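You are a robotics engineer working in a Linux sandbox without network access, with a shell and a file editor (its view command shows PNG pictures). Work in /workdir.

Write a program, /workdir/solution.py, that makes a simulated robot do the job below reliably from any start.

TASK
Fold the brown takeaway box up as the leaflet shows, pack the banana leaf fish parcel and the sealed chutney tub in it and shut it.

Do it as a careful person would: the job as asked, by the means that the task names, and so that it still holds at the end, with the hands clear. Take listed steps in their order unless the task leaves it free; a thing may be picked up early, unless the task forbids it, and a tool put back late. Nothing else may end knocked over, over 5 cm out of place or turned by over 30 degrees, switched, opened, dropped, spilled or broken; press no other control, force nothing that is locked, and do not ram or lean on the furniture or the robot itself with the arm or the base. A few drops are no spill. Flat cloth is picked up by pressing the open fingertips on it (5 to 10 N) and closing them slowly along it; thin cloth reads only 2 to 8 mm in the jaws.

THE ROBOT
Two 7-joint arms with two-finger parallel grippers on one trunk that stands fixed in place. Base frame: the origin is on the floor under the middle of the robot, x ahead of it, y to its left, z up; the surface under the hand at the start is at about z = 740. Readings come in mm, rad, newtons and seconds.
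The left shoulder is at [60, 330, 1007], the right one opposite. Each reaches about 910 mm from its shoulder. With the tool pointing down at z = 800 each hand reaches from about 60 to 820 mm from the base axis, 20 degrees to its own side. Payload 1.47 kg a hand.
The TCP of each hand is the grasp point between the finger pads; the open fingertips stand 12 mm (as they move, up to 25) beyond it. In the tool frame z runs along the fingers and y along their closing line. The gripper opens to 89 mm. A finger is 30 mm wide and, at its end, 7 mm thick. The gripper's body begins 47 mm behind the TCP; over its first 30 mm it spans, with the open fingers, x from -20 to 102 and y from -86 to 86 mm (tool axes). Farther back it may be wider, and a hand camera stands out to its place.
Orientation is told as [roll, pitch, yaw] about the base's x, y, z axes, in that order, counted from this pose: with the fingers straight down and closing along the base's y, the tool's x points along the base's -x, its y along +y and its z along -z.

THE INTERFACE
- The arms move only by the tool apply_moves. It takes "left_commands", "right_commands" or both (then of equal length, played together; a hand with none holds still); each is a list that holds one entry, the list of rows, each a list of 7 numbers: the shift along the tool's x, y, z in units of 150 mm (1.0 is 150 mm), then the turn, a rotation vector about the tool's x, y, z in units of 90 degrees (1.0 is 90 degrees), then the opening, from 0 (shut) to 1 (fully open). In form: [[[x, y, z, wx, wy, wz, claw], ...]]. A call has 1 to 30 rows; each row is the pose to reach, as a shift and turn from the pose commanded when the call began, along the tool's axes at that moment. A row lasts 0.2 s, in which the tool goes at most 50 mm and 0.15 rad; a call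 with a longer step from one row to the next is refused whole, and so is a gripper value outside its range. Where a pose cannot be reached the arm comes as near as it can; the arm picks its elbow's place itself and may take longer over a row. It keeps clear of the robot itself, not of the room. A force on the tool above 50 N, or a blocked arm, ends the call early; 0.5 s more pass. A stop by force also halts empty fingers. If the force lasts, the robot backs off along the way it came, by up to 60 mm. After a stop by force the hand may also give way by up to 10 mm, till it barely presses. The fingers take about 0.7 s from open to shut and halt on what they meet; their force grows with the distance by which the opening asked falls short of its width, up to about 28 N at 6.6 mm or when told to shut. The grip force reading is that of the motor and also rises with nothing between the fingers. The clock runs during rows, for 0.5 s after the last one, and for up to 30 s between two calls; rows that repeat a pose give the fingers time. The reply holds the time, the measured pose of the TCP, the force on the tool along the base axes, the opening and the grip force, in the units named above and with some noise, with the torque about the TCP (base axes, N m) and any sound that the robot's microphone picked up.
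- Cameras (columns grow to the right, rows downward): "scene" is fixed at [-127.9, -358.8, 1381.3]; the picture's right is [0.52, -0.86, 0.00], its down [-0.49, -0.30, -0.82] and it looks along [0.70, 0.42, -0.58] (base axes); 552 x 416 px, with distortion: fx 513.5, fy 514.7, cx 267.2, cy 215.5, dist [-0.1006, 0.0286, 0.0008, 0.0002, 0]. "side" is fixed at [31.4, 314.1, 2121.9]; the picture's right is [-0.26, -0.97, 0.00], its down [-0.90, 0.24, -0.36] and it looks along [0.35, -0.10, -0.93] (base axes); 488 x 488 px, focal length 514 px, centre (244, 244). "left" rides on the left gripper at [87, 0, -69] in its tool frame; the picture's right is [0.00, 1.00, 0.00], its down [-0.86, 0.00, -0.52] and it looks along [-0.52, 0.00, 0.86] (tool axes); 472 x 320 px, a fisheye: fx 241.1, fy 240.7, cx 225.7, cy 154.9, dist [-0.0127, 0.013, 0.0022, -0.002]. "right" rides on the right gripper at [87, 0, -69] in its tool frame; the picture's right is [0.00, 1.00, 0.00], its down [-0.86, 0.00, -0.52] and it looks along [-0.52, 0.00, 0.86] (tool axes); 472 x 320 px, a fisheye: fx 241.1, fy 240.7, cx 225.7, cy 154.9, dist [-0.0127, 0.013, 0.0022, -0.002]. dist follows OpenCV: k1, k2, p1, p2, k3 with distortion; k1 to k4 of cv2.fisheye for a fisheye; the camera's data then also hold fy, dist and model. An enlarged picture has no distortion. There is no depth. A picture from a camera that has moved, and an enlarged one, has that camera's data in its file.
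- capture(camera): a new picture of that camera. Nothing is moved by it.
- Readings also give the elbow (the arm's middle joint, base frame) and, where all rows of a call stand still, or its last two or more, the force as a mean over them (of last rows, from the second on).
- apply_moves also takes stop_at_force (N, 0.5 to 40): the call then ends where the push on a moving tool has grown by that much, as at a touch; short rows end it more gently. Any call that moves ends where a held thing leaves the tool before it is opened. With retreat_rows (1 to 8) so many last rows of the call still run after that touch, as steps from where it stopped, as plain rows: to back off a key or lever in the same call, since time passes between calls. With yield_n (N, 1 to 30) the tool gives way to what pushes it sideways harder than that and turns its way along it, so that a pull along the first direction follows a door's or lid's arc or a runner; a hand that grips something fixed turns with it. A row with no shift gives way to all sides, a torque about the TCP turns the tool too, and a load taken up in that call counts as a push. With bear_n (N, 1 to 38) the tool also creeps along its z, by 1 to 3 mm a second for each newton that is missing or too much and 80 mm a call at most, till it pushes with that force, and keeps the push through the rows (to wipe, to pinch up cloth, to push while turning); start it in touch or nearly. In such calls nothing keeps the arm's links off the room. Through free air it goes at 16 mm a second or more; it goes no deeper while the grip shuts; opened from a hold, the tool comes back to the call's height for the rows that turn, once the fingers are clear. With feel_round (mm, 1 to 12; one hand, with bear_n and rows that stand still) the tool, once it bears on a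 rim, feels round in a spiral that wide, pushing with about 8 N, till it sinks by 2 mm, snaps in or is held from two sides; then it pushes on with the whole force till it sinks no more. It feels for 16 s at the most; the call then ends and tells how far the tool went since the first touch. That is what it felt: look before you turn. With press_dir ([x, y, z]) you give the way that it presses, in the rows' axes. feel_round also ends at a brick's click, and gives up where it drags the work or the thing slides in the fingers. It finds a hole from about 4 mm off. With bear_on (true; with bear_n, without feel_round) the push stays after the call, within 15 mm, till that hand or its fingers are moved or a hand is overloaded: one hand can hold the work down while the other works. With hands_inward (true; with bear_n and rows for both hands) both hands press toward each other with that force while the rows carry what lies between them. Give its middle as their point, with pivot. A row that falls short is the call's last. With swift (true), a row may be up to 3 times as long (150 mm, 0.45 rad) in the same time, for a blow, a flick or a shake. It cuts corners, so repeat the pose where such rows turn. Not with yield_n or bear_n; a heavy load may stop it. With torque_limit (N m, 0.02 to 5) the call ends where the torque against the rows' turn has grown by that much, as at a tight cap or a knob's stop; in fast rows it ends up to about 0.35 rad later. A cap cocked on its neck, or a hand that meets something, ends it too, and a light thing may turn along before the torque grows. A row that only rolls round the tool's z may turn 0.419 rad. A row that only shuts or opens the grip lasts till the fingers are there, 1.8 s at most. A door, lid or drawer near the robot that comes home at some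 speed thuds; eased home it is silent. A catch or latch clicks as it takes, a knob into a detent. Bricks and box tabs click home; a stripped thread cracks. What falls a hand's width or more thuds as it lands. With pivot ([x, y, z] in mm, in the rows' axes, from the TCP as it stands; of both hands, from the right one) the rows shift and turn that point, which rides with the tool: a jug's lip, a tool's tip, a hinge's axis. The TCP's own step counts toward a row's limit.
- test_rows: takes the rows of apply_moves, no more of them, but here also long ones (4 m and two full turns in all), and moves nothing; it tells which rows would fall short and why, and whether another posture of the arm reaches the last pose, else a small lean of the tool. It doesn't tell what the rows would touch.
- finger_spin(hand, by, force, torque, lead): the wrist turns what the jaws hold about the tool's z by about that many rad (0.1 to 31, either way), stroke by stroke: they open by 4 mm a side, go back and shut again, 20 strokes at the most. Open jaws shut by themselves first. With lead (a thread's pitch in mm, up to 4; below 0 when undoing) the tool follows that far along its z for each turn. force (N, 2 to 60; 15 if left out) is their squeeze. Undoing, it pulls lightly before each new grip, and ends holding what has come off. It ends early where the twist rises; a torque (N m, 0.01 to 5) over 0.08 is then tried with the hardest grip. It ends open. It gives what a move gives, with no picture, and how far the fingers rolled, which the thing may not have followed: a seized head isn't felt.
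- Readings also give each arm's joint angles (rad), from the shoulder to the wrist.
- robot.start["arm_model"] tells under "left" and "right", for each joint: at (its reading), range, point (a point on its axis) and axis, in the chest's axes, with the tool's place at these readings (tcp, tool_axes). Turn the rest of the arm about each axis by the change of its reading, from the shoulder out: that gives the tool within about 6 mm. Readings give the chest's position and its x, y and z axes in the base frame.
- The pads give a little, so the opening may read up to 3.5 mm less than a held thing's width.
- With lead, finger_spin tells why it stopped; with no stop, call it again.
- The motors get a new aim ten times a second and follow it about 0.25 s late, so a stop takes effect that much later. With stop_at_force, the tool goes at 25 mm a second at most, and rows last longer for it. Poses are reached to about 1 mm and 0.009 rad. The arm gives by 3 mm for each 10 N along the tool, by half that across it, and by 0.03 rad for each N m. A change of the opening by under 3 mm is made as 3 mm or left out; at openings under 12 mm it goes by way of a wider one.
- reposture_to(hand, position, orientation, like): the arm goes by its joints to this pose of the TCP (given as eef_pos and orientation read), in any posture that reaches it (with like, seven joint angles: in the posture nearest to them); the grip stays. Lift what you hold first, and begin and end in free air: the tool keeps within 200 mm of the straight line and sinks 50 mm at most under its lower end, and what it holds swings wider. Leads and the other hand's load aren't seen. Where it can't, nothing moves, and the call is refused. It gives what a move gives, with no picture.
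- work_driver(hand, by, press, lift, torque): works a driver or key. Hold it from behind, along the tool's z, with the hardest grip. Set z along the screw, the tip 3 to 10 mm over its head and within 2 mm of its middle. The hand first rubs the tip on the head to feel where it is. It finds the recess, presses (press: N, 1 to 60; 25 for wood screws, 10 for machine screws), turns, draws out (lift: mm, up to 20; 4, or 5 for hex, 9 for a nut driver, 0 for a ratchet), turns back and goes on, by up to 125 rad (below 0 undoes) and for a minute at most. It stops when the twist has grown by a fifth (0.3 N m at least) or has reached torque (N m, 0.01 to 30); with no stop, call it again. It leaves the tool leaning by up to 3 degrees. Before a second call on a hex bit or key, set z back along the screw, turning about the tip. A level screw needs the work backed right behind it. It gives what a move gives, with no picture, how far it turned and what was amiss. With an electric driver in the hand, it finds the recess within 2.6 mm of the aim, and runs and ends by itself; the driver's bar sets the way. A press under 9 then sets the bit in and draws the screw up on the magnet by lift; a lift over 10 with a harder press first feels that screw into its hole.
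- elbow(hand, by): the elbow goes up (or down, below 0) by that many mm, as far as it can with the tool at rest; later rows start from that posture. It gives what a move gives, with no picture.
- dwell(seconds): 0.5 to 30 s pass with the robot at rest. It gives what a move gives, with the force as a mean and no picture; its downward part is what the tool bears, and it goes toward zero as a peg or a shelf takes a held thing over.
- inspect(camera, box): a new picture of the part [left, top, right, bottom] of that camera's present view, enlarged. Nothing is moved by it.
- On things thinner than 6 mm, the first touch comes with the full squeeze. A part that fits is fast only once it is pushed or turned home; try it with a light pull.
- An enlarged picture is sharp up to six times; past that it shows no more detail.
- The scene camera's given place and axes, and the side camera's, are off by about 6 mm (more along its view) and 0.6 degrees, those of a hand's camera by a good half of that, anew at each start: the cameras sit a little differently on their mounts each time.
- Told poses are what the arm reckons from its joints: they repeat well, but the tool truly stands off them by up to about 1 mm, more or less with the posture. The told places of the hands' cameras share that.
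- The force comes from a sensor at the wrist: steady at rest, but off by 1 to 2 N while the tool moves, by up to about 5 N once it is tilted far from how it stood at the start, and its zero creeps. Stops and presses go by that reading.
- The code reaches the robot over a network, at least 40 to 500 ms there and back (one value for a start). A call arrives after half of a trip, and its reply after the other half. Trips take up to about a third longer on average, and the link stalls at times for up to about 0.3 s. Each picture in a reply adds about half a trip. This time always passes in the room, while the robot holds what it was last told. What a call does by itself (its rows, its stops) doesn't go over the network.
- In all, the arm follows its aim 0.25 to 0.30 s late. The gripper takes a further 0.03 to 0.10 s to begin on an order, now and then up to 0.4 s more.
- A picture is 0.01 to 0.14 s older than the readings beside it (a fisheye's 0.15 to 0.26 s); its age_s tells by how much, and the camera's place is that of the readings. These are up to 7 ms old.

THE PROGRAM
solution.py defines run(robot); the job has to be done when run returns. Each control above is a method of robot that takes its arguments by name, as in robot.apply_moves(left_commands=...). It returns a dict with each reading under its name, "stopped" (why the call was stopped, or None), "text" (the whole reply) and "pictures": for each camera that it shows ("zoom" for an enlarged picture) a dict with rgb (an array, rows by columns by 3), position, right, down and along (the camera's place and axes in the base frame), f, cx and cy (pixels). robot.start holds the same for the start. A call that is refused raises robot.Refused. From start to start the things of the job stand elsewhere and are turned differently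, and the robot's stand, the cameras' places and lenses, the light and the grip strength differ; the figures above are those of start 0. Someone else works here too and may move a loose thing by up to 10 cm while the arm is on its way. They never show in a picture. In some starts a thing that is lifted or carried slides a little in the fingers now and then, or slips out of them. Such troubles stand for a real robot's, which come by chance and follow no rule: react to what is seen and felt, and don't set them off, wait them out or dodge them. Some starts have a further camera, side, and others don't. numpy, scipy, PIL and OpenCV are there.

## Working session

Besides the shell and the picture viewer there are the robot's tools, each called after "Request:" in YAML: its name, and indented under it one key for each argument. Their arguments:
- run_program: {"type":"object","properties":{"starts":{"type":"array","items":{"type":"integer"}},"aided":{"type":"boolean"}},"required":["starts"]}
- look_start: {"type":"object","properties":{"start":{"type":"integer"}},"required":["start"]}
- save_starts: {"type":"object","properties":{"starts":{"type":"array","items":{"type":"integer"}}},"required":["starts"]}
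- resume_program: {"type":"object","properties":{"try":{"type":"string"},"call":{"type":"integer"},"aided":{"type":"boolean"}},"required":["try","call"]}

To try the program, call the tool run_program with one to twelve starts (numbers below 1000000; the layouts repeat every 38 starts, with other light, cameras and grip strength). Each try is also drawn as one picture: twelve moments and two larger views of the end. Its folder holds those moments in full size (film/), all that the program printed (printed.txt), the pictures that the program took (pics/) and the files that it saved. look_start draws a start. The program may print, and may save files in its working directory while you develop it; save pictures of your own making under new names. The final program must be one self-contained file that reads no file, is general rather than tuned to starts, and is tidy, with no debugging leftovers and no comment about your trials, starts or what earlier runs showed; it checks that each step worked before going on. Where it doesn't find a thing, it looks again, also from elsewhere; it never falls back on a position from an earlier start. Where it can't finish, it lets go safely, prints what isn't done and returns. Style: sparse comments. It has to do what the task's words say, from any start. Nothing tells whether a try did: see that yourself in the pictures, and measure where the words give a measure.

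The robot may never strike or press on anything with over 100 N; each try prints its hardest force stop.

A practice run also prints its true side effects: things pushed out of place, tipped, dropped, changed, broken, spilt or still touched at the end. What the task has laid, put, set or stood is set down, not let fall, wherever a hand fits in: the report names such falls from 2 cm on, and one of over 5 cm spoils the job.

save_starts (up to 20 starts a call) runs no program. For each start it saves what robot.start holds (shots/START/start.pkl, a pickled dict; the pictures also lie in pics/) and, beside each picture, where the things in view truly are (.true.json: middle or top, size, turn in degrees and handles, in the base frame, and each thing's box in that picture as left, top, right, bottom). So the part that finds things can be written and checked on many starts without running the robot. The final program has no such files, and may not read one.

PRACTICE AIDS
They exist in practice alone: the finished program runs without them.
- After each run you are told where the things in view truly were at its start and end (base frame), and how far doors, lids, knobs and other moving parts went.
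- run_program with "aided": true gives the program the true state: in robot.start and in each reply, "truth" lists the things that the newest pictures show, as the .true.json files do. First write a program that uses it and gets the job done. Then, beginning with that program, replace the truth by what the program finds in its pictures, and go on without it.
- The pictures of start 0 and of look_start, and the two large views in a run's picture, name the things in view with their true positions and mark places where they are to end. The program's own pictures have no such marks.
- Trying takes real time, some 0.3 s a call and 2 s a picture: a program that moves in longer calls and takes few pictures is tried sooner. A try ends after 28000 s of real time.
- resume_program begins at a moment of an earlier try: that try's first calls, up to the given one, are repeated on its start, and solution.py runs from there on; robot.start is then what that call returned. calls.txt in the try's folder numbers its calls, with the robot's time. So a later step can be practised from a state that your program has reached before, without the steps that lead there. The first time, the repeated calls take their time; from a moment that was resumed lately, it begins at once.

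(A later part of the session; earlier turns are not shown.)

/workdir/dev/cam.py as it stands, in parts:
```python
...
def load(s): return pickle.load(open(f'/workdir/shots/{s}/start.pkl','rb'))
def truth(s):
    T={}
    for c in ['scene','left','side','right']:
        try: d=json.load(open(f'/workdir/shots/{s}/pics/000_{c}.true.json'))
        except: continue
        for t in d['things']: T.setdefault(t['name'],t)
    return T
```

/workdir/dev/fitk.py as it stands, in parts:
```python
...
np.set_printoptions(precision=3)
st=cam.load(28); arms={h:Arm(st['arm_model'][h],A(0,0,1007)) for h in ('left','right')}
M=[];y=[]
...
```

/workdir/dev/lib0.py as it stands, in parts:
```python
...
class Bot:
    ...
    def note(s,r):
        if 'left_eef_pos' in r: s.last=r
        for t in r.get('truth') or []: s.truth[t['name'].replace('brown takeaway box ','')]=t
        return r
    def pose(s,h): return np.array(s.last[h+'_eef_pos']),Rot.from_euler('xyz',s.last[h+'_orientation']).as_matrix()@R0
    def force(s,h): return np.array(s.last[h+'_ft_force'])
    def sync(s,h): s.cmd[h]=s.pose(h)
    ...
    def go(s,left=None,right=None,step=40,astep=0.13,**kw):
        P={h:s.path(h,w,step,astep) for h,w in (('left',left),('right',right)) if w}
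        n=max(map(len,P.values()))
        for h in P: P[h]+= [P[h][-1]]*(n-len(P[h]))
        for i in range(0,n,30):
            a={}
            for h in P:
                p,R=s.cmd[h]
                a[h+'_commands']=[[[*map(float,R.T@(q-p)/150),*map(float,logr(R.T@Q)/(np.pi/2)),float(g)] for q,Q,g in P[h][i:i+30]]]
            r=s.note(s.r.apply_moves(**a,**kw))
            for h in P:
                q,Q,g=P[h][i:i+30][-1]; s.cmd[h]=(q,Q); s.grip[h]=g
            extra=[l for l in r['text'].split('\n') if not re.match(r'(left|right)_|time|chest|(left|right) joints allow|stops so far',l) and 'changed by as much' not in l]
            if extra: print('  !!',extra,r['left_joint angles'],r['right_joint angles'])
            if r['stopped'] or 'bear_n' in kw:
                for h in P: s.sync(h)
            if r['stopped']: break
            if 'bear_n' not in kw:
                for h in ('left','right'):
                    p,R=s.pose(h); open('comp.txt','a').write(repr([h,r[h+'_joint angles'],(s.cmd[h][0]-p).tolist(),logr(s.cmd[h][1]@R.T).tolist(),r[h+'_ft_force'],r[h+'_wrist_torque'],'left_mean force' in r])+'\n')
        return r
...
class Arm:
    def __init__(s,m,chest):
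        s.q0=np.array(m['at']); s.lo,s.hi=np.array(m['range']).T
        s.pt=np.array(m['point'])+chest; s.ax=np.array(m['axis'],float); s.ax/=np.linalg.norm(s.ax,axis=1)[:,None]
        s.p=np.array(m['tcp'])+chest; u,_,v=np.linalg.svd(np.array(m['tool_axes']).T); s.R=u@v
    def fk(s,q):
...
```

```bash
cd /workdir; cat dev/ops0.py; cat dev/e6.py; cat dev/cam.py; cat dev/build.sh
```

```text
T=24.2
def sd(a): return np.sin(np.radians(a))
def cd(a): return np.cos(np.radians(a))
class Job(Bot):
    def locate(s):
        r=s.note(s.r.capture(camera='side')); s.pang(r)
        T_=s.truth; b=T_['brown takeaway box']; yaw=b['yaw']
        for n,k in (('lid',0),('back wall',0),('front wall',180)):
            if n in T_: 
                a=T_[n]['axis']; y=np.degrees(np.arctan2(a[1],a[0]))+k; yaw=yaw+((y-yaw+180)%360-180); break
        s.c=A(b['centre'][0],b['centre'][1],740); s.yaw=yaw; s.B=rz(yaw); s.holder=None
    def Rt(s,st,lx=0,ly=0): return s.B@ry(lx)@rx(-ly)@rz(90+st)@R0
    def tip(s,x,y,z,st,w=0,lx=0,ly=0):
        R=s.Rt(st,lx,ly); return (s.W(x,y,z)-R[:,2]*tipz(w),R,w/88.8)
    def at(s,h):
        p,R=s.pose(h); return s.B.T@(p+R[:,2]*tipz(s.last[h+'_width'])-s.c)-s.shift()
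    def shift(s):
        if not s.holder: return np.zeros(3)
        d=s.B.T@(s.pose(s.holder[0])[0]-s.holder[1]); d[2]=0; return d
    def F(s,h): return s.B.T@s.force(h)
    def stalk(s,h):
        x=s.B.T@s.cmd[h][1][:,0]; a=np.degrees(np.arctan2(x[0],-x[1]))
        return (a+45)%360-45 if h=='left' else (a-45)%360-315
    def over(s,h,x,y,st,z=90,w=0):
        p=s.cmd[h][0]; a=s.stalk(h); q=s.tip(x,y,z,st,w)[0]; p=A(p[0],p[1],max(p[2],q[2])); n=int(abs(st-a)//60)+1
        return [(p,)]+[(p+(q-p)*i/n,s.Rt(a+(st-a)*i/n),w/88.8) for i in range(1,n+1)]
    def hold(s,h,x,y,st,f=25,w=0):
        p=s.tip(x,y,3,st,w)[0]; u=A(60,330 if h=='left' else -330,p[2])-p; u/=np.linalg.norm(u)
        s.go(**{h:[s.tip(x,y,8,st,w)]*2}); p0=s.pose(h)[0]
        q=p+f*(0.22*u-A(0,0,.42))
        s.go(**{h:[(p,),(q,),(q,),(q,)]},step=4)
        d=s.pose(h)[0]-p0; d[2]=0; s.c=s.c+d; s.holder=(h,s.pose(h)[0]); print('hold',h,d,s.F(h))
    def unhold(s):
        h=s.holder[0]; s.c=s.c+s.B@s.shift(); s.holder=None; p=s.pose(h)[0]
        return [((s.cmd[h][0]+p)/2,),(p+A(0,0,1),),(p+A(0,0,8),),(p+A(0,0,90),)]
    def rep(s,h,tag): print('  ',tag,'t=%.0f'%s.last['time'],s.at(h),'F',s.F(h),'shift',s.shift()[:2])
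    def pic(s,cam='scene',p=(0,0,30),half=190): s.pang(s.zoom(cam,s.W(*p),half))

def floor(b,h,x,y,st):
    b.go(**{h:[b.tip(x,y,-6,st)]},stop_at_force=2); z0=b.at(h)[2]; print('   z0 %.1f'%z0); return z0
def side(b,h,sg,st,end=136):
    z0=floor(b,h,sg*170,0,st)
    def P(th):
        r=50-np.interp(th,[0,20,60],[9,9,6]); t=np.interp(th,[0,60],[1.45,1.45])
        return b.tip(sg*(99+r*cd(th)+t*sd(th)+16),0,z0+1.45+(r+np.interp(th,[0,20,60],[9,6,0]))*sd(th)-t*cd(th),st)
    b.go(**{h:[P(0),P(0)]},step=4); b.rep(h,0)
    b.go(**{h:[P(t) for t in np.linspace(5,end,24)]+[P(end)]*3}); b.rep(h,end)
    b.go(**{h:[b.tip(sg*100,0,75,st),b.tip(sg*100,0,90,st)]})
def ear(b,h,sx,sy,st,end=140):
    def P(ph,d=1.5,z=14,r=40):
        n=A(cd(ph),sd(ph)); e=A(-sd(ph),cd(ph))
        c=e*r+n*(1.45-d)+A(16*np.clip(n[0]*4,-1,1),9*np.clip(n[1]*4,-1,1))
        return b.tip(sx*(99+c[0]),sy*(83.2+c[1]),z,st)
    b.go(**{h:[P(0,-28,90),P(0,-28)]})
    b.go(**{h:[P(t) for t in list(range(0,end,10))+[end]*3]},step=12); b.rep(h,'ear')
    b.go(**{h:[P(end-20,z=35),P(end-30,z=75),P(end-30,z=90)]})

def front(b,h,st):
    z0=floor(b,h,0,-214,st)
    def P(th,r,d): return b.tip(0,-(86.6+r*cd(th)+1.45*sd(th)+16-d),z0+1.45+r*sd(th)-1.45*cd(th),st)
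    b.go(**{h:[P(0,105,7),P(0,105,7)]},step=4); b.rep(h,0)
    def Q(th): return P(th,np.interp(th,[0,20,60],[105,101,97]),np.interp(th,[0,20,60],[7,4,2]))
    for a,c in ((0,15),(15,30),(30,60),(60,90)):
        b.go(**{h:[Q(t) for t in np.linspace(a,c,int((c-a)/3)+1)[1:]]+[Q(c)]*2}); b.rep(h,c); b.pic(p=(0,-90,30),half=150)
def run(robot):
    b=Job(robot); b.locate(); W=b.W
    posture(b,'left',W(-100,0,160),b.Rt(270)); posture(b,'right',W(170,0,160),b.Rt(-270))
    b.go(left=b.over('left',-60,0,270,40),right=[b.tip(170,0,5,-270)])
    b.hold('left',-60,0,270,25)
    side(b,'right',1,-270)
    b.go(left=b.unhold()); b.locate()
    b.go(left=b.over('left',-170,0,270)+[b.tip(-170,0,5,270)],right=b.over('right',62,0,-270))
    b.hold('right',62,0,-270,25)
    side(b,'left',-1,270); b.pic()
    ear(b,'left',-1,-1,270); ear(b,'left',-1,1,270)
    b.go(right=b.unhold()); b.locate()
    b.go(left=b.over('left',-62,0,270),right=b.over('right',130,-60,-270))
    b.hold('left',-62,0,270,20)
    ear(b,'right',1,-1,-270); ear(b,'right',1,1,-270)
    b.go(left=b.unhold()); b.pic(); b.locate()
    b.go(left=b.over('left',0,45,270),right=b.over('right',0,-214,0)+[b.tip(0,-214,6,0)])
    b.hold('left',0,45,270)
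    front(b,'right',0)
import numpy as np, cv2, pickle, json
def project(c,P):
    d=np.asarray(P,float)-np.asarray(c['position']); z=d@np.asarray(c['along']); z=np.where(z>1e-3,z,np.nan)
    x=d@np.asarray(c['right'])/z; y=d@np.asarray(c['down'])/z
    m=c.get('model'); r2=x*x+y*y
    if m=='fisheye':
        k=c['dist']; r=np.sqrt(r2)+1e-12; t=np.arctan(r); t2=t*t
        s=t*(1+t2*(k[0]+t2*(k[1]+t2*(k[2]+t2*k[3]))))/r; x,y=x*s,y*s
    elif m:
        k1,k2,p1,p2,k3=c['dist']; s=1+r2*(k1+r2*(k2+r2*k3))
        x,y=x*s+2*p1*x*y+p2*(r2+2*x*x),y*s+p1*(r2+2*y*y)+2*p2*x*y
        x=np.where(r2<1.2,x,np.nan)
    return np.stack([c['cx']+c['f']*x,c['cy']+c.get('fy',c['f'])*y],-1)
def topview(c,x0=150,x1=1150,y0=-650,y1=800,res=3.,z=741):
    xs=np.arange(x1,x0,-res); ys=np.arange(y1,y0,-res)
    X,Y=np.meshgrid(xs,ys,indexing='ij'); uv=np.nan_to_num(project(c,np.stack([X,Y,X*0+z],-1)),nan=-9).astype(np.float32)
    return cv2.remap(c['rgb'],uv[...,0],uv[...,1],cv2.INTER_LINEAR)
def load(s): return pickle.load(open(f'/workdir/shots/{s}/start.pkl','rb'))
def truth(s):
    T={}
    for c in ['scene','left','side','right']:
        try: d=json.load(open(f'/workdir/shots/{s}/pics/000_{c}.true.json'))
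        except: continue
        for t in d['things']: T.setdefault(t['name'],t)
    return T
#!/bin/bash
cd /workdir/dev; cat "$@" > ../solution.py
```

```bash
cd /workdir; ls runs/014_start28 runs/014_start28/*/ runs/013_start28; cat runs/014_start28/printed.txt | cut -c1-400; cat runs/014_start28/calls.txt | cut -c1-200 | head -60; cat dev/e7.py; ls pics start0 start0/pics
```

```text
runs/013_start28:
calls.txt
film
film.png
pics
printed.txt
solution.py

runs/014_start28:
calls.txt
comp.txt
film
film.png
pics
printed.txt
solution.py

runs/014_start28/film/:
00_0s.png
01_12s.png
02_19s.png
03_32s.png
04_45s.png
05_62s.png
06_67s.png
07_79s.png
08_91s.png
09_106s.png
10_113s.png
11_124s.png

runs/014_start28/pics/:
000_left.json
000_left.png
000_right.json
000_right.png
000_scene.json
000_scene.png
000_side.json
000_side.png
001_side.json
001_side.png
016_side.json
016_side.png
027_zoom.json
027_zoom.png
037_side.json
037_side.png
052_zoom.json
052_zoom.png
053_side.json
053_side.png
067_zoom.json
067_zoom.png
069_zoom.json
069_zoom.png
072_zoom.json
072_zoom.png
074_zoom.json
074_zoom.png
    ([394.0, 131.0, 741.0], -92.0, 0) {'BW': 0, 'RBE': 0, 'RS': 0, 'LS': 0, 'LBE': 0, 'FW': 0, 'LFE': 0, 'L': 0, 'WT': 0, 'RFE': 0, 'RLW': 0}
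posture left [0.29, -0.31, 0.0, 2.56, 0.0, 0.89, 1.83] [0.272, -0.314, 0.014, 2.566, 0.003, 0.887, 1.822] t=6
posture right [0.72, -0.02, 0.0, 2.26, -0.0, 0.89, 2.33] [0.733, -0.017, -0.01, 2.262, 0.002, 0.897, 2.323] t=12
hold left [-0.1 -0.1  0. ] [ 0.3 -1.8 19.7]
   z0 -0.0
   0 t=20 [155.3   0.1   0.2] F [0.4 0.3 0.3] shift [0.1 0. ]
   136 t=26 [84.4  0.5 33.1] F [ 0.1 -0.1 -0.2] shift [0. 0.]
    ([395.0, 140.0, 741.0], -93.0, 0) {'RS': 0, 'LS': 0, 'RBE': 0, 'RFE': 0, 'BW': 0, 'FW': 0, 'LBE': 0, 'LFE': 0, 'WT': 0, 'IW': 0, 'RLW': 0}
hold right [-0.5  0.5  0. ] [-2.1  1.1 13.4]
   z0 4.1
   0 t=39 [-154.3    5.1   14.2] F [-0.2 -0.1 -0.2] shift [0.1 0. ]
   136 t=45 [-83.3   4.6  47.9] F [-0.1 -0.3 -0.1] shift [0.1 0. ]
    ([395.0, 140.0, 741.0], -93.0, 0) {'RS': 0, 'LS': 0, 'BW': 0, 'RBE': 0, 'FW': 0, 'RFE': 0, 'WT': 0, 'LBE': 0, 'LFE': 0, 'IW': 0, 'L': 0, 'RLW': 0}
   ear t=53 [-56.  -57.1  24. ] F [ 0.2 -0.4 -0.2] shift [ 0.2 -0.1]
   ear t=62 [-55.7  66.8  25.1] F [ 0.3 -0.2 -0.3] shift [ 0.3 -0.1]
    ([395.0, 140.0, 741.0], -93.0, 0) {'RS': 0, 'BW': 0, 'LBE': 0, 'LS': 0, 'RBE': 0, 'FW': 0, 'RFE': 0, 'L': 0, 'WT': 0, 'LLW': 0, 'IW': 0, 'LFE': 0}
hold left [-4.4  0.7  0. ] [0.3 0.2 0.1]
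   ear t=77 [ 57.  -61.6  13.5] F [ 0.2  0.  -0.1] shift [0.1 0.1]
   ear t=86 [57.4 61.7 13.9] F [-0.2  0.2  0. ] shift [0.1 0.1]
    ([395.0, 140.0, 741.0], -93.0, 0) {'BW': 0, 'RBE': 0, 'LS': 0, 'RS': 0, 'LBE': 0, 'FW': 0, 'LFE': 0, 'L': 0, 'RLW': 0, 'WT': 0, 'IW': 0, 'RFE': 0}
    ([395.0, 140.0, 741.0], -93.0, 0) {'BW': 0, 'RBE': 0, 'LS': 0, 'RS': 0, 'LBE': 0, 'FW': 0, 'LFE': 0, 'L': 0, 'RLW': 0, 'WT': 0, 'IW': 0, 'RFE': 0}
  !! ['left hand out of reach, approached as far as the arm can: row 3 (row 3: the arm would meet the other arm; short by 32.0 mm and 0.0 rad)', 'right hand out of reach, approached as far as the arm can: row 3 (row 3: the arm would meet the other arm; short by 6.0 mm and 0.087 rad)'] [0.375, -0.103, 0.044, 2.477, 0.021, 0.733, 1.941] [0.766, 0.487, 0.031, 1.723, 0.014, 0.932, 2.278]
hold left [-4.7  2.5  0. ] [0.2 0.1 0.2]
   z0 2.7
  !! ['right hand out of reach, approached as far as the arm can: row 26 (row 26: the arm would meet the other arm; short by 5.0 mm and 0.035 rad)'] [0.349, 0.124, 0.063, 2.594, 0.03, 0.37, 1.901] [0.747, 0.588, 0.049, 1.841, 0.0, 0.707, 1.831]
  !! ['right hand out of reach, approached as far as the arm can: row 1 (row 1: the arm would meet the other arm; short by 4.0 mm and 0.035 rad)'] [0.349, 0.124, 0.063, 2.594, 0.03, 0.368, 1.901] [0.747, 0.588, 0.049, 1.841, 0.0, 0.707, 1.831]
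   0 t=113 [148.  -11.5   2.9] F [ 0.1 -0.4  0.4] shift [ 0.  -0.1]
   15 t=115 [144.7  -9.6  29. ] F [0.1 0.  0. ] shift [ 0.  -0.1]
    ([376.0, 136.0, 742.0], -97.0, 0) {'RS': 0, 'BW': 0, 'LS': 0, 'RBE': 0, 'LBE': 0, 'RFE': 0, 'FW': 0, 'LFE': 0, 'L': 0, 'WT': 0, 'LLW': 0}
   30 t=118 [135.   -6.5  52.2] F [-0.2  0.5  0.1] shift [ 0.  -0.1]
    ([376.0, 136.0, 742.0], -97.0, 0) {'RS': 0, 'BW': 0, 'LS': 0, 'LBE': 0, 'RBE': 0, 'RFE': 0, 'FW': 0, 'LFE': 0, 'L': 0, 'WT': 0, 'LLW': 0}
   60 t=121 [101.1   6.5  86.9] F [0.1 0.1 0.3] shift [ 0.  -0.1]
    ([376.0, 136.0, 742.0], -97.0, 0) {'BW': 0, 'LS': 0, 'LBE': 0, 'RS': 0, 'RBE': 0, 'FW': 0, 'LFE': 0, 'RFE': 0, 'L': 0, 'WT': 0, 'LLW': 0, 'IW': 0}
  !! ['right hand out of reach, approached as far as the arm can: row 7 (row 7: the arm would meet the other arm; short by 3.0 mm and 0.0 rad)'] [0.374, 0.155, 0.049, 2.525, -0.024, 0.449, 1.979] [0.995, 0.311, -0.148, 1.96, 0.058, 0.874, 2.808]
   90 t=123 [73.6 18.3 99. ] F [-0.3  0.2  0.2] shift [ 0.  -0.1]
    ([376.0, 136.0, 742.0], -97.0, 0) {'BW': 0, 'LS': 0, 'LBE': 0, 'RS': 0, 'RBE': 0, 'FW': 0, 'LFE': 0, 'L': 0, 'WT': 0, 'LLW': 0, 'RFE': 0, 'IW': 0}
1 0.1 s capture
2 6.1 s reposture_to
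3 12.5 s reposture_to
4 14.0 s apply_moves
5 15.1 s apply_moves
6 17.2 s apply_moves
7 18.5 s apply_moves
8 20.2 s apply_moves
9 26.4 s apply_moves
10 27.7 s apply_moves
11 29.6 s apply_moves
12 29.7 s capture
13 31.9 s apply_moves
14 33.5 s apply_moves
15 35.5 s apply_moves
16 36.7 s apply_moves
17 38.6 s apply_moves
18 44.7 s apply_moves
19 46.0 s apply_moves
20 46.1 s inspect
21 48.1 s apply_moves
22 53.1 s apply_moves
23 54.6 s apply_moves
24 57.0 s apply_moves
25 61.9 s apply_moves
26 63.4 s apply_moves
27 65.3 s apply_moves
28 65.5 s capture
29 67.2 s apply_moves
30 68.7 s apply_moves
31 70.8 s apply_moves
32 72.3 s apply_moves
33 77.2 s apply_moves
34 78.8 s apply_moves
35 81.2 s apply_moves
36 86.1 s apply_moves
37 87.6 s apply_moves
38 89.5 s apply_moves
39 89.7 s inspect
40 89.9 s capture
41 91.4 s apply_moves
42 94.9 s apply_moves
43 96.4 s apply_moves
44 98.5 s apply_moves
45 99.7 s apply_moves
46 105.6 s apply_moves
47 106.5 s apply_moves
48 113.2 s apply_moves
49 115.3 s apply_moves
50 115.5 s inspect
51 117.7 s apply_moves
52 117.8 s inspect
53 121.0 s apply_moves
54 121.2 s inspect
55 123.4 s apply_moves
56 123.6 s inspect
def run(robot):
    b=Job(robot); b.locate(); W=b.W; h='right'; st=-270; sg=1
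    posture(b,'left',W(-60,0,160),b.Rt(180)); posture(b,'right',W(172,0,160),b.Rt(st))
    b.go(left=b.over('left',-60,0,180,40),right=[b.tip(170,0,5,st)])
    b.hold('left',-60,0,180,25)
    b.go(right=[b.tip(170,0,-5,st)],stop_at_force=2); z0=b.at(h)[2]; print('z0',z0)
    def P(th,d):
        if th<=90: u=50*cd(th)+1.45*sd(th); z=1.45+50*sd(th)-1.45*cd(th)-np.interp(th,[0,15,90],[0,0,9])
        else: r=41; u=r*cd(th)+1.45*sd(th); z=1.45+r*sd(th)-1.45*cd(th)
        return b.tip(sg*(99+u+16-d),0,z+z0,st)
    b.go(right=[P(0,9),P(0,9)],step=4); b.rep(h,0)
    pre=lambda th:np.interp(th,[0,20,50,90],[9,9,4,2])
    def to(a,c):
        b.go(right=[P(t,pre(t)) for t in np.linspace(a,c,int(abs(c-a)/5)+2)[1:]]+[P(c,pre(c))]*2); b.rep(h,c)
    def look(): b.pic(p=(100,0,20),half=90)
    to(0,20); to(20,40); to(40,60); to(60,90); look(); to(90,75); to(75,60); to(60,45); to(45,30);look()
    to(30,60); to(60,90); to(90,120); look(); to(120,100); to(100,80); to(80,55); look()
    to(55,90); to(90,120); to(120,150); look(); b.note(b.r.dwell(seconds=10)); b.rep(h,'dwell'); to(150,120); to(120,90); to(90,65); look()
    b.note(b.r.dwell(seconds=5)); look()
    to(65,120); to(120,172); look(); to(172,120); to(120,80); look()
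pics:
a.png
m0.png
m12.png
m24.png
m36.png

start0:
pics

start0/pics:
000_left.json
000_left.png
000_right.json
000_right.png
000_scene.json
000_scene.png
000_side.json
000_side.png
```

View /workdir/start0/pics/000_scene.png

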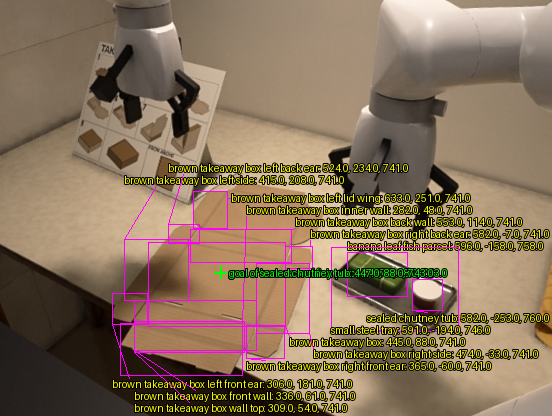

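View /workdir/start0/pics/000_side.png

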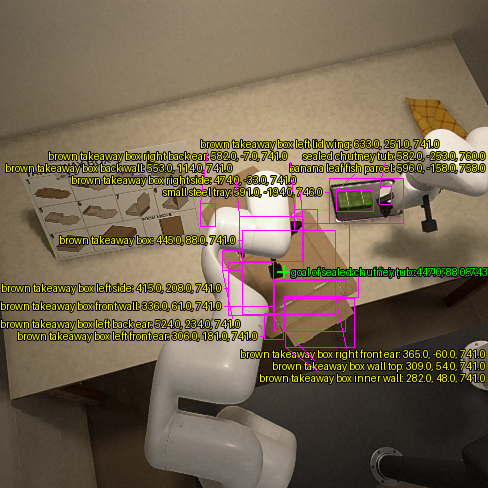

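```bash
cd /workdir; python3 - <<'E'
import numpy as np, json
np.set_printoptions(precision=1,suppress=True,linewidth=200)
for l in open('runs/014_start28/comp.txt').readlines()[:22]:
    h,q,d,r,f,t,m=eval(l); print(h,np.array(d),np.degrees(r),np.array(f))
d=json.load(open('shots/28/pics/000_side.true.json'))
for t in d['things'][:40]: print(json.dumps(t)[:420])
E
nproc; free -g
```

```text
left [0.5 0.2 0.2] [-0.1 -0.3  0. ] [ 0.4  0.2 -0.3]
right [-0.6 -0.   0.2] [ 0.1 -0.2 -0. ] [ 0.1 -0.1  0.1]
left [-0.1 -0.3 -0.2] [-0.  -0.2  0. ] [0.  0.5 0.4]
right [ 0.1 -0.1 -0.1] [ 0.1 -0.2 -0.1] [ 0.3  0.3 -0.2]
left [ -5.1   1.9 -10.6] [0.2 0.6 0. ] [-1.8 -0.2 19.7]
right [ 0.1  0.1 -0.2] [ 0.1 -0.1 -0. ] [ 0.2  0.3 -0.3]
left [ -5.1   2.  -11. ] [0.2 0.7 0. ] [-0.2 -0.1  1.2]
right [-0.1 -0.5 -0.2] [-0.2  0.2 -0. ] [ 0.3 -0.4  0.3]
left [ -5.1   1.9 -11. ] [0.2 0.6 0. ] [-0.4 -0.4  1.2]
right [-0.4  0.2 -0. ] [-0.2  0.2 -0. ] [-0.1 -0.1 -0.2]
left [ -5.1   1.9 -11. ] [0.2 0.6 0. ] [-0.2 -0.1  1.1]
right [ 0.   0.2 -0.1] [-0.3  0.2 -0. ] [ 0.   0.  -0.2]
left [ -3.3   1.  -10. ] [0.2 0.7 0. ] [0.2 0.1 0. ]
right [0.  0.  0.2] [-0.2  0.2 -0. ] [ 0.1  0.2 -0.2]
left [ -5.1   1.  -10.6] [ 0.1  0.6 -0.2] [0.1 0.  0. ]
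right [-0.1  0.1  0. ] [-0.2  0.2 -0.1] [0.2 0.  0. ]
left [ -4.7   1.4 -10.5] [ 0.1  0.7 -0.2] [-0.1 -0.1  0.3]
right [-0.8  0.2  0.1] [-0.2  0.2 -0.1] [ 0.2  0.  -0.1]
left [ -4.5   1.7 -10.5] [ 0.1  0.7 -0.2] [0.  0.2 0. ]
right [-3.8 -4.5 -9.9] [-0.7  0.8 -0.1] [ 1.2  2.1 13.4]
left [ -4.4   1.4 -10.1] [ 0.1  0.6 -0.2] [-0.1  0.1  0. ]
right [-3.8 -4.5 -9.9] [-0.7  0.8 -0.1] [ 1.5  2.2 13.5]
{"name": "brown takeaway box", "centre": [394.0, 131.0, 741.0], "size": [198.0, 173.0, 3.0], "yaw": -92.0, "tilt": 0, "foot_top_z": [740.0, 743.0], "box": [209, 216, 311, 305]}
{"name": "banana leaf fish parcel", "centre": [328.0, -192.0, 758.0], "size": [52.0, 100.0, 28.0], "yaw": 137.0, "tilt": 0, "foot_top_z": [744.0, 772.0], "box": [376, 290, 422, 338]}
{"name": "brown takeaway box inside", "top": [396.0, 131.0, 743.0], "size": [171.0, 136.0], "yaw": -92.0}
{"name": "sealed chutney tub", "centre": [393.0, -122.0, 760.0], "size": [51.0, 51.0, 32.0], "yaw": 137.0, "tilt": 0, "foot_top_z": [744.0, 776.0], "box": [361, 266, 385, 290]}
{"name": "small steel tray", "centre": [352.0, -166.0, 746.0], "size": [125.0, 200.0, 13.0], "yaw": 137.0, "tilt": 0, "foot_top_z": [740.0, 753.0], "box": [341, 254, 436, 352]}
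{"name": "brown takeaway box back wall", "centre": [506.0, 127.0, 741.0], "moves": "turns", "axis": [-0.03, -1.0, 0.0], "pivot": [480.0, 128.0, 741.0], "now": -0.0, "shut_open": [90.0, 0.0], "box": [228, 197, 315, 235]}
{"name": "brown takeaway box right back ear", "centre": [501.0, 4.0, 741.0], "handles": [[523.0, 7.0, 741.0]], "moves": "turns", "axis": [-0.03, -1.0, 0.0], "pivot": [473.0, 4.0, 741.0], "now": 0.0, "shut_open": [90.0, 0.0], "box": [312, 214, 334, 240]}
{"name": "brown takeaway box right side", "centre": [390.0, 7.0, 741.0], "moves": "turns", "axis": [-1.0, 0.03, 0.0], "pivot": [391.0, 32.0, 741.0], "now": 0.0, "shut_open": [90.0, 0.0], "box": [295, 236, 332, 309]}
{"name": "brown takeaway box left side", "centre": [398.0, 255.0, 741.0], "moves": "turns", "axis": [1.0, -0.03, 0.0], "pivot": [397.0, 230.0, 741.0], "now": 0.0, "shut_open": [90.0, 0.0], "box": [188, 212, 228, 284]}
{"name": "brown takeaway box left back ear", "centre": [509.0, 251.0, 741.0], "handles": [[530.0, 241.0, 741.0]], "moves": "turns", "axis": [-0.03, -1.0, 0.0], "pivot": [481.0, 253.0, 741.0], "now": 0.0, "shut_open": [90.0, 0.0], "box": [208, 192, 232, 217]}
{"name": "brown takeaway box front wall", "centre": [282.0, 135.0, 741.0], "moves": "turns", "axis": [0.03, 1.0, 0.0], "pivot": [307.0, 134.0, 741.0], "now": -0.0, "shut_open": [90.0, 0.0], "box": [203, 285, 295, 327]}
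{"name": "brown takeaway box left front ear", "centre": [286.0, 259.0, 741.0], "handles": [[263.0, 250.0, 741.0]], "moves": "turns", "axis": [0.03, 1.0, 0.0], "pivot": [315.0, 259.0, 741.0], "now": -0.0, "shut_open": [90.0, 0.0], "box": [184, 279, 208, 308]}
{"name": "brown takeaway box lid", "centre": [612.0, 124.0, 741.0], "moves": "turns", "axis": [-0.03, -1.0, 0.0], "pivot": [530.0, 127.0, 741.0], "now": 0.0, "shut_open": [90.0, 0.0], "box": [235, 144, 327, 215]}
{"name": "brown takeaway box wall top", "centre": [254.0, 136.0, 741.0], "moves": "turns", "axis": [0.03, 1.0, 0.0], "pivot": [257.0, 136.0, 741.0], "now": -0.0, "shut_open": [90.0, 0.0], "box": [204, 306, 289, 329]}
{"name": "brown takeaway box right front ear", "centre": [277.0, 11.0, 741.0], "handles": [[255.0, 16.0, 741.0]], "moves": "turns", "axis": [0.03, 1.0, 0.0], "pivot": [307.0, 9.0, 741.0], "now": -0.0, "shut_open": [90.0, 0.0], "box": [291, 304, 316, 334]}
{"name": "brown takeaway box right lid wing", "centre": [612.0, 10.0, 741.0], "handles": [[623.0, -5.0, 741.0]], "moves": "turns", "axis": [-1.0, 0.03, 0.0], "pivot": [609.0, 29.0, 741.0], "now": 0.0, "shut_open": [90.0, 0.0], "box": [314, 157, 342, 213]}
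2
               total        used        free      shared  buff/cache   available
Mem:               3           0           3           0           0           3
Swap:              0           0           0
```

```bash
cd /workdir
cat > dev/lib1.py <<'E'
import numpy as np, cv2, time, re
from scipy.spatial.transform import Rotation as Rot
np.set_printoptions(precision=1,suppress=True,linewidth=200)
R0=np.diag([-1.,1.,-1.]); HANDS=('left','right'); SG={'left':-1,'right':1}; OUT={'left':270,'right':-270}
def rv(v): return Rot.from_rotvec(v).as_matrix()
def rx(d): return rv([np.radians(d),0,0])
def ry(d): return rv([0,np.radians(d),0])
def rz(d): return rv([0,0,np.radians(d)])
def logr(R): return Rot.from_matrix(R).as_rotvec()
def A(*v): return np.array(v,float)
def sd(a): return np.sin(np.radians(a))
def cd(a): return np.cos(np.radians(a))
norm=np.linalg.norm; I=np.interp
def tipz(w): return -30.04+np.sqrt(55**2-(35.465-(88.8-w)/2)**2)
class Arm:
    def __init__(s,m,chest):
        s.q0=np.array(m['at']); s.lo,s.hi=np.array(m['range']).T
        s.pt=np.array(m['point'])+chest; s.ax=np.array(m['axis'],float); s.ax/=np.linalg.norm(s.ax,axis=1)[:,None]
        s.p=np.array(m['tcp'])+chest; u,_,v=np.linalg.svd(np.array(m['tool_axes']).T); s.R=u@v
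    def fk(s,q):
        R=np.eye(3); t=np.zeros(3); P=[];Z=[]
        for i in range(7):
            p=R@s.pt[i]+t; z=R@s.ax[i]; P.append(p); Z.append(z)
            Q=rv(z*(q[i]-s.q0[i])); R=Q@R; t=Q@(t-p)+p
        p=R@s.p+t; P=np.array(P); Z=np.array(Z)
        return p,R@s.R,np.vstack([np.cross(Z,p-P).T,Z.T]),P
    def ik(s,p,R,q,j3=0.):
        q=np.array(q,float); q[2]=j3; free=[0,1,3,4,5,6]
        for _ in range(80):
            a,B,J,_=s.fk(q); e=np.r_[(p-a)/300,logr(R@B.T)]
            if np.abs(e).max()<1e-4: return q
            J=J[:,free]; J[:3]/=300
            d=np.linalg.solve(J.T@J+1e-3*np.eye(6),J.T@e); q[free]+=d/max(1,np.abs(d).max()/.3)
        return None
class Short(Exception): pass
class Bot:
    def __init__(s,robot):
        s.r=robot; s.last=robot.start; s.cmd={}; s.grip={}; s.truth={}; s.holder=None
        s.note(robot.start)
        if 'left_eef_pos' not in robot.start: s.note(robot.dwell(seconds=.5))
        for h in HANDS:
            s.sync(h); s.grip[h]=min(1.,s.last[h+'_width']/88.8)
            if s.grip[h]<.03: s.grip[h]=0.
    def note(s,r):
        if 'left_eef_pos' in r: s.last=r
        for t in r.get('truth') or []: s.truth[t['name'].replace('brown takeaway box ','')]=t
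        return r
    def pose(s,h): return np.array(s.last[h+'_eef_pos']),Rot.from_euler('xyz',s.last[h+'_orientation']).as_matrix()@R0
    def force(s,h): return np.array(s.last[h+'_ft_force'])
    def sync(s,h):
        p,R=s.pose(h); f=s.force(h); s.cmd[h]=(p-.55*f*(norm(f)>4),R)
    def path(s,h,wps,step,astep):
        p,R=s.cmd[h]; g=s.grip[h]; out=[]
        for w in wps:
            q=p if w[0] is None else np.array(w[0],float); Q=R if len(w)<2 or w[1] is None else w[1]; k=g if len(w)<3 or w[2] is None else w[2]
            d=logr(R.T@Q); n=max(1,int(np.ceil(max(norm(q-p)/step,norm(d)/astep)-1e-9)))
            for i in range(1,n+1): out.append((p+(q-p)*i/n,R@rv(d*i/n),k))
            p,R,g=q,Q,k
        return out
    def go(s,left=None,right=None,step=40,astep=0.13,**kw):
        P={h:s.path(h,w,step,astep) for h,w in (('left',left),('right',right)) if w}
        n=max(map(len,P.values()))
        for h in P: P[h]+= [P[h][-1]]*(n-len(P[h]))
        for i in range(0,n,30):
            a={}
            for h in P:
                p,R=s.cmd[h]
                a[h+'_commands']=[[[*map(float,R.T@(q-p)/150),*map(float,logr(R.T@Q)/(np.pi/2)),float(g)] for q,Q,g in P[h][i:i+30]]]
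            r=s.note(s.r.apply_moves(**a,**kw))
            for h in P:
                q,Q,g=P[h][i:i+30][-1]; s.cmd[h]=(q,Q); s.grip[h]=g
            extra=[l for l in r['text'].split('\n') if not re.match(r'(left|right)_|time|chest|(left|right) joints allow|stops so far',l) and 'changed by as much' not in l]
            if extra: print('  !!',extra)
            short='out of reach' in r['text']
            for h in HANDS:
                if r['stopped'] or (short and h in P) or (norm(s.force(h))<2 and norm(s.cmd[h][0]-s.pose(h)[0])>2.5):
                    if not r['stopped'] and not short: print('  resync',h,s.cmd[h][0]-s.pose(h)[0])
                    s.sync(h)
            if short: print(r['left_joint angles'],r['right_joint angles']); raise Short()
            if r['stopped']: break
        return r
    def do(s,h,wps,**kw): return s.go(**{h:wps},**kw)
    def posture(s,h,p,R,j3=0.):
        arm=Arm(s.r.start['arm_model'][h],A(0,0,1007)); sg=-SG[h]
        j1=-sg*np.arctan2(p[1]-sg*330,p[0]-60)
        q=arm.ik(p,R,[j1,.2,0,2.,0,.8,0],j3); q[6]=(q[6]+np.pi)%(2*np.pi)-np.pi
        s.note(s.r.reposture_to(hand=h,position=[*map(float,p)],orientation=[*map(float,Rot.from_matrix(R@R0).as_euler('xyz'))],like=[*map(float,q)]))
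        s.sync(h)
    # box frame
    def W(s,x,y,z): return s.c+s.B@A(x,y,z)
    def Rt(s,st,tx=0,ty=0): return s.B@rx(tx)@ry(ty)@rz(90+st)@R0
    def tip(s,x,y,z,st,w=0,tx=0,ty=0,off=(0,0)):
        R=s.Rt(st,tx,ty); return (s.W(x,y,z)-R[:,2]*tipz(w)-s.B@rx(tx)@ry(ty)@A(*off,0),R,w/88.8)
    def at(s,h):
        p,R=s.pose(h); return s.B.T@(p+R[:,2]*tipz(s.last[h+'_width'])-s.c)-s.shift()
    def shift(s):
        if not s.holder: return np.zeros(3)
        d=s.B.T@(s.pose(s.holder[0])[0]-s.holder[1]); d[2]=0; return d
    def F(s,h): return s.B.T@s.force(h)
    def stalk(s,h):
        x=s.B.T@s.cmd[h][1][:,0]; a=np.degrees(np.arctan2(x[0],-x[1]))
        return (a+45)%360-45 if h=='left' else (a-45)%360-315
    def over(s,h,x,y,st,z=90,w=0):
        p=s.cmd[h][0]; a=s.stalk(h); q=s.tip(x,y,z,st,w)[0]; p=A(p[0],p[1],max(p[2],q[2])); n=int(abs(st-a)//60)+1
        return [(p,)]+[(p+(q-p)*i/n,s.Rt(a+(st-a)*i/n),w/88.8) for i in range(1,n+1)]
    def hold(s,h,x,y,st,f=26,w=0):
        p=s.tip(x,y,3,st,w)[0]; u=A(60,-330*SG[h],p[2])-p; u/=norm(u)
        s.do(h,[s.tip(x,y,8,st,w)]); p0=s.pose(h)[0]
        q=p+0.22*f*u-A(0,0,.45*f)
        s.do(h,[(p,),(q,),(q,)],step=5)
        k=f/max(s.force(h)[2],f/1.8)
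        if k>1.1: q=p+(q-p)*k; s.do(h,[(q,),(q,)],step=5)
        d=s.pose(h)[0]-p0; d[2]=0; s.c=s.c+d; s.holder=(h,s.pose(h)[0]); print('hold',h,d[:2],s.F(h))
    def unhold(s,z=90):
        h=s.holder[0]; s.c=s.c+s.B@s.shift(); s.holder=None; p=s.pose(h)[0]
        return [((s.cmd[h][0]+p)/2,),(p+A(0,0,1),),(p+A(0,0,8),),(p+A(0,0,z),)]
    # dev
    def rep(s,h,tag): print('  ',tag,'t=%.0f'%s.last['time'],s.at(h),'F',s.F(h),'w',s.last[h+'_width'],'shift',s.shift()[:2])
    def pang(s,r):
        T={t['name'].replace('brown takeaway box ',''):t for t in r.get('truth') or []}
        b=T.get('brown takeaway box')
        print('   ',b and (b['centre'],b['yaw'],b['tilt']),' '.join(sorted('%s=%d'%(''.join(w[0] for w in n.split()).upper(),t['now']) for n,t in T.items() if 'now' in t)))
    def zoom(s,cam,p,half=60):
        if not hasattr(s,'cams'): s.cams={}
        if cam not in s.cams: s.cams[cam]=s.r.start['pictures'].get(cam) or s.r.capture(camera=cam)['pictures'][cam]
        c=s.cams[cam]
        d=np.array(p)-c['position']; z=d@c['along']; u=c['cx']+c['f']*(d@c['right'])/z; v=c['cy']+c['f']*(d@c['down'])/z
        k=half*c['f']/z
        H,W=c['rgb'].shape[:2]
        return s.note(s.r.inspect(camera=cam,box=[int(max(0,u-k)),int(max(0,v-k*.75)),int(min(W,u+k)),int(min(H,v+k*.75))]))
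    def pic(s,cam='scene',p=(0,0,30),half=190): s.pang(s.zoom(cam,s.W(*p),half))
    def locate(s):
        r=s.note(s.r.capture(camera='side')); s.pang(r)
        T_=s.truth; b=T_['brown takeaway box']; yaw=b['yaw']
        for n,k in (('lid',0),('back wall',0),('front wall',180)):
            if n in T_:
                a=T_[n]['axis']; y=np.degrees(np.arctan2(a[1],a[0]))+k; yaw=yaw+((y-yaw+180)%360-180); break
        s.c=A(b['centre'][0],b['centre'][1],740); s.yaw=yaw; s.B=rz(yaw)
        if s.holder: s.holder=(s.holder[0],s.pose(s.holder[0])[0])
E
cat > dev/ops1.py <<'E'
def floor(b,h,x,y,st,**kw):
    b.do(h,[b.tip(x,y,4,st,**kw),b.tip(x,y,-2,st,**kw),b.tip(x,y,-2,st,**kw)])
    z0=b.B.T@(b.pose(h)[0]-b.tip(x,y,0,st,**kw)[0]); print('   z0 %.1f'%z0[2],b.F(h)); return z0[2]
def side(b,h,sg,st,end=136):
    z0=floor(b,h,sg*170,0,st)
    def P(th):
        r=50-I(th,[0,20,60],[9,9,6])
        return b.tip(sg*(99+r*cd(th)+1.45*sd(th)+16),0,z0+1.45+(r+I(th,[0,20,60],[9,6,0]))*sd(th)-1.45*cd(th)-.6*(th==0),st)
    b.do(h,[P(0),P(0)],step=4); b.rep(h,0)
    b.do(h,[P(t) for t in np.linspace(5,end,24)]+[P(end)]*6); b.rep(h,end)
    b.do(h,[b.tip(sg*100,0,75,st),b.tip(sg*100,0,90,st)])
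def ear(b,h,sx,sy,st,end=140):
    def P(ph,d=1.5,z=14,r=40):
        n=A(cd(ph),sd(ph)); e=A(-sd(ph),cd(ph))
        c=e*r+n*(1.45-d)+A(16*np.clip(n[0]*4,-1,1),9*np.clip(n[1]*4,-1,1))
        return b.tip(sx*(99+c[0]),sy*(83.2+c[1]),z,st)
    b.do(h,[P(0,-28,90),P(0,-28)])
    b.do(h,[P(t) for t in list(range(0,end,10))+[end]*3],step=12); b.rep(h,'ear')
    b.do(h,[P(end-20,z=35),P(end-30,z=75),P(end-30,z=90)])
def stage1(b):
    W=b.W
    b.posture('left',W(-100,0,160),b.Rt(270)); b.posture('right',W(170,0,160),b.Rt(-270))
    b.go(left=b.over('left',-60,0,270,40),right=[b.tip(170,0,15,-270)])
    b.hold('left',-60,0,270)
    side(b,'right',1,-270)
    b.go(left=b.unhold()); b.locate()
    b.go(left=b.over('left',-170,0,270)+[b.tip(-170,0,15,270)],right=b.over('right',62,0,-270))
    b.hold('right',62,0,-270)
    side(b,'left',-1,270); b.pic()
    ear(b,'left',-1,-1,270); ear(b,'left',-1,1,270)
    b.go(right=b.unhold()); b.locate()
    b.go(left=b.over('left',-65,20,270),right=b.over('right',130,-60,-270))
    b.hold('left',-65,20,270,22)
    ear(b,'right',1,1,-270); ear(b,'right',1,-1,-270)
    b.go(left=b.unhold()); b.pic(); b.locate()
E
cat > dev/e8.py <<'E'
def front(b,h,X=50,w=40):
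    st=OUT[h]; kw=dict(w=w,tx=6,off=(0,-w/2))
    z0=floor(b,h,X,-203,st,**kw); L=107.4
    def P(th):
        r=L-I(th,[0,20,60,90],[7,6,5,5]); rz_=L-I(th,[0,20,60,90],[0,2,5,5])
        return b.tip(X,-(86.6+r*cd(th)+0*sd(th)),z0+rz_*sd(th)-.6*(th==0),st,**kw)
    b.do(h,[P(0),P(0)],step=4); b.rep(h,0)
    for a,c in ((0,15),(15,30),(30,60),(60,90)):
        b.do(h,[P(t) for t in np.linspace(a,c,int((c-a)/3)+1)[1:]]+[P(c)]); b.rep(h,c); b.pic(p=(0,-90,50),half=130)
    def Q(th): 
        r=I(th,[0,30,60],[52,48,44]); return b.tip(X,-86.6+r*sd(th)+I(th,[0,90],[0,5]),z0+50+r*cd(th),st,**kw)
    for a,c in ((0,30),(30,60),(60,90),(90,120),(120,140)):
        b.do(h,[Q(t) for t in np.linspace(a,c,int((c-a)/5)+1)[1:]]+[Q(c)]); b.rep(h,c); b.pic(p=(0,-90,50),half=130)
    b.do(h,[Q(t) for t in (120,90,60)]+[b.tip(X,-50,120,st,**kw)]);  b.pic(p=(0,-90,50),half=130)
def run(robot):
    b=Bot(robot); b.locate()
    stage1(b)
    b.go(left=b.over('left',-65,35,270),right=b.over('right',50,-183,-270,w=40)+[b.tip(50,-183,20,-270,w=40)])
    b.hold('left',-65,35,270)
    front(b,'right')
E
dev/build.sh lib1.py ops1.py e8.py
```

```text
(no output)
```

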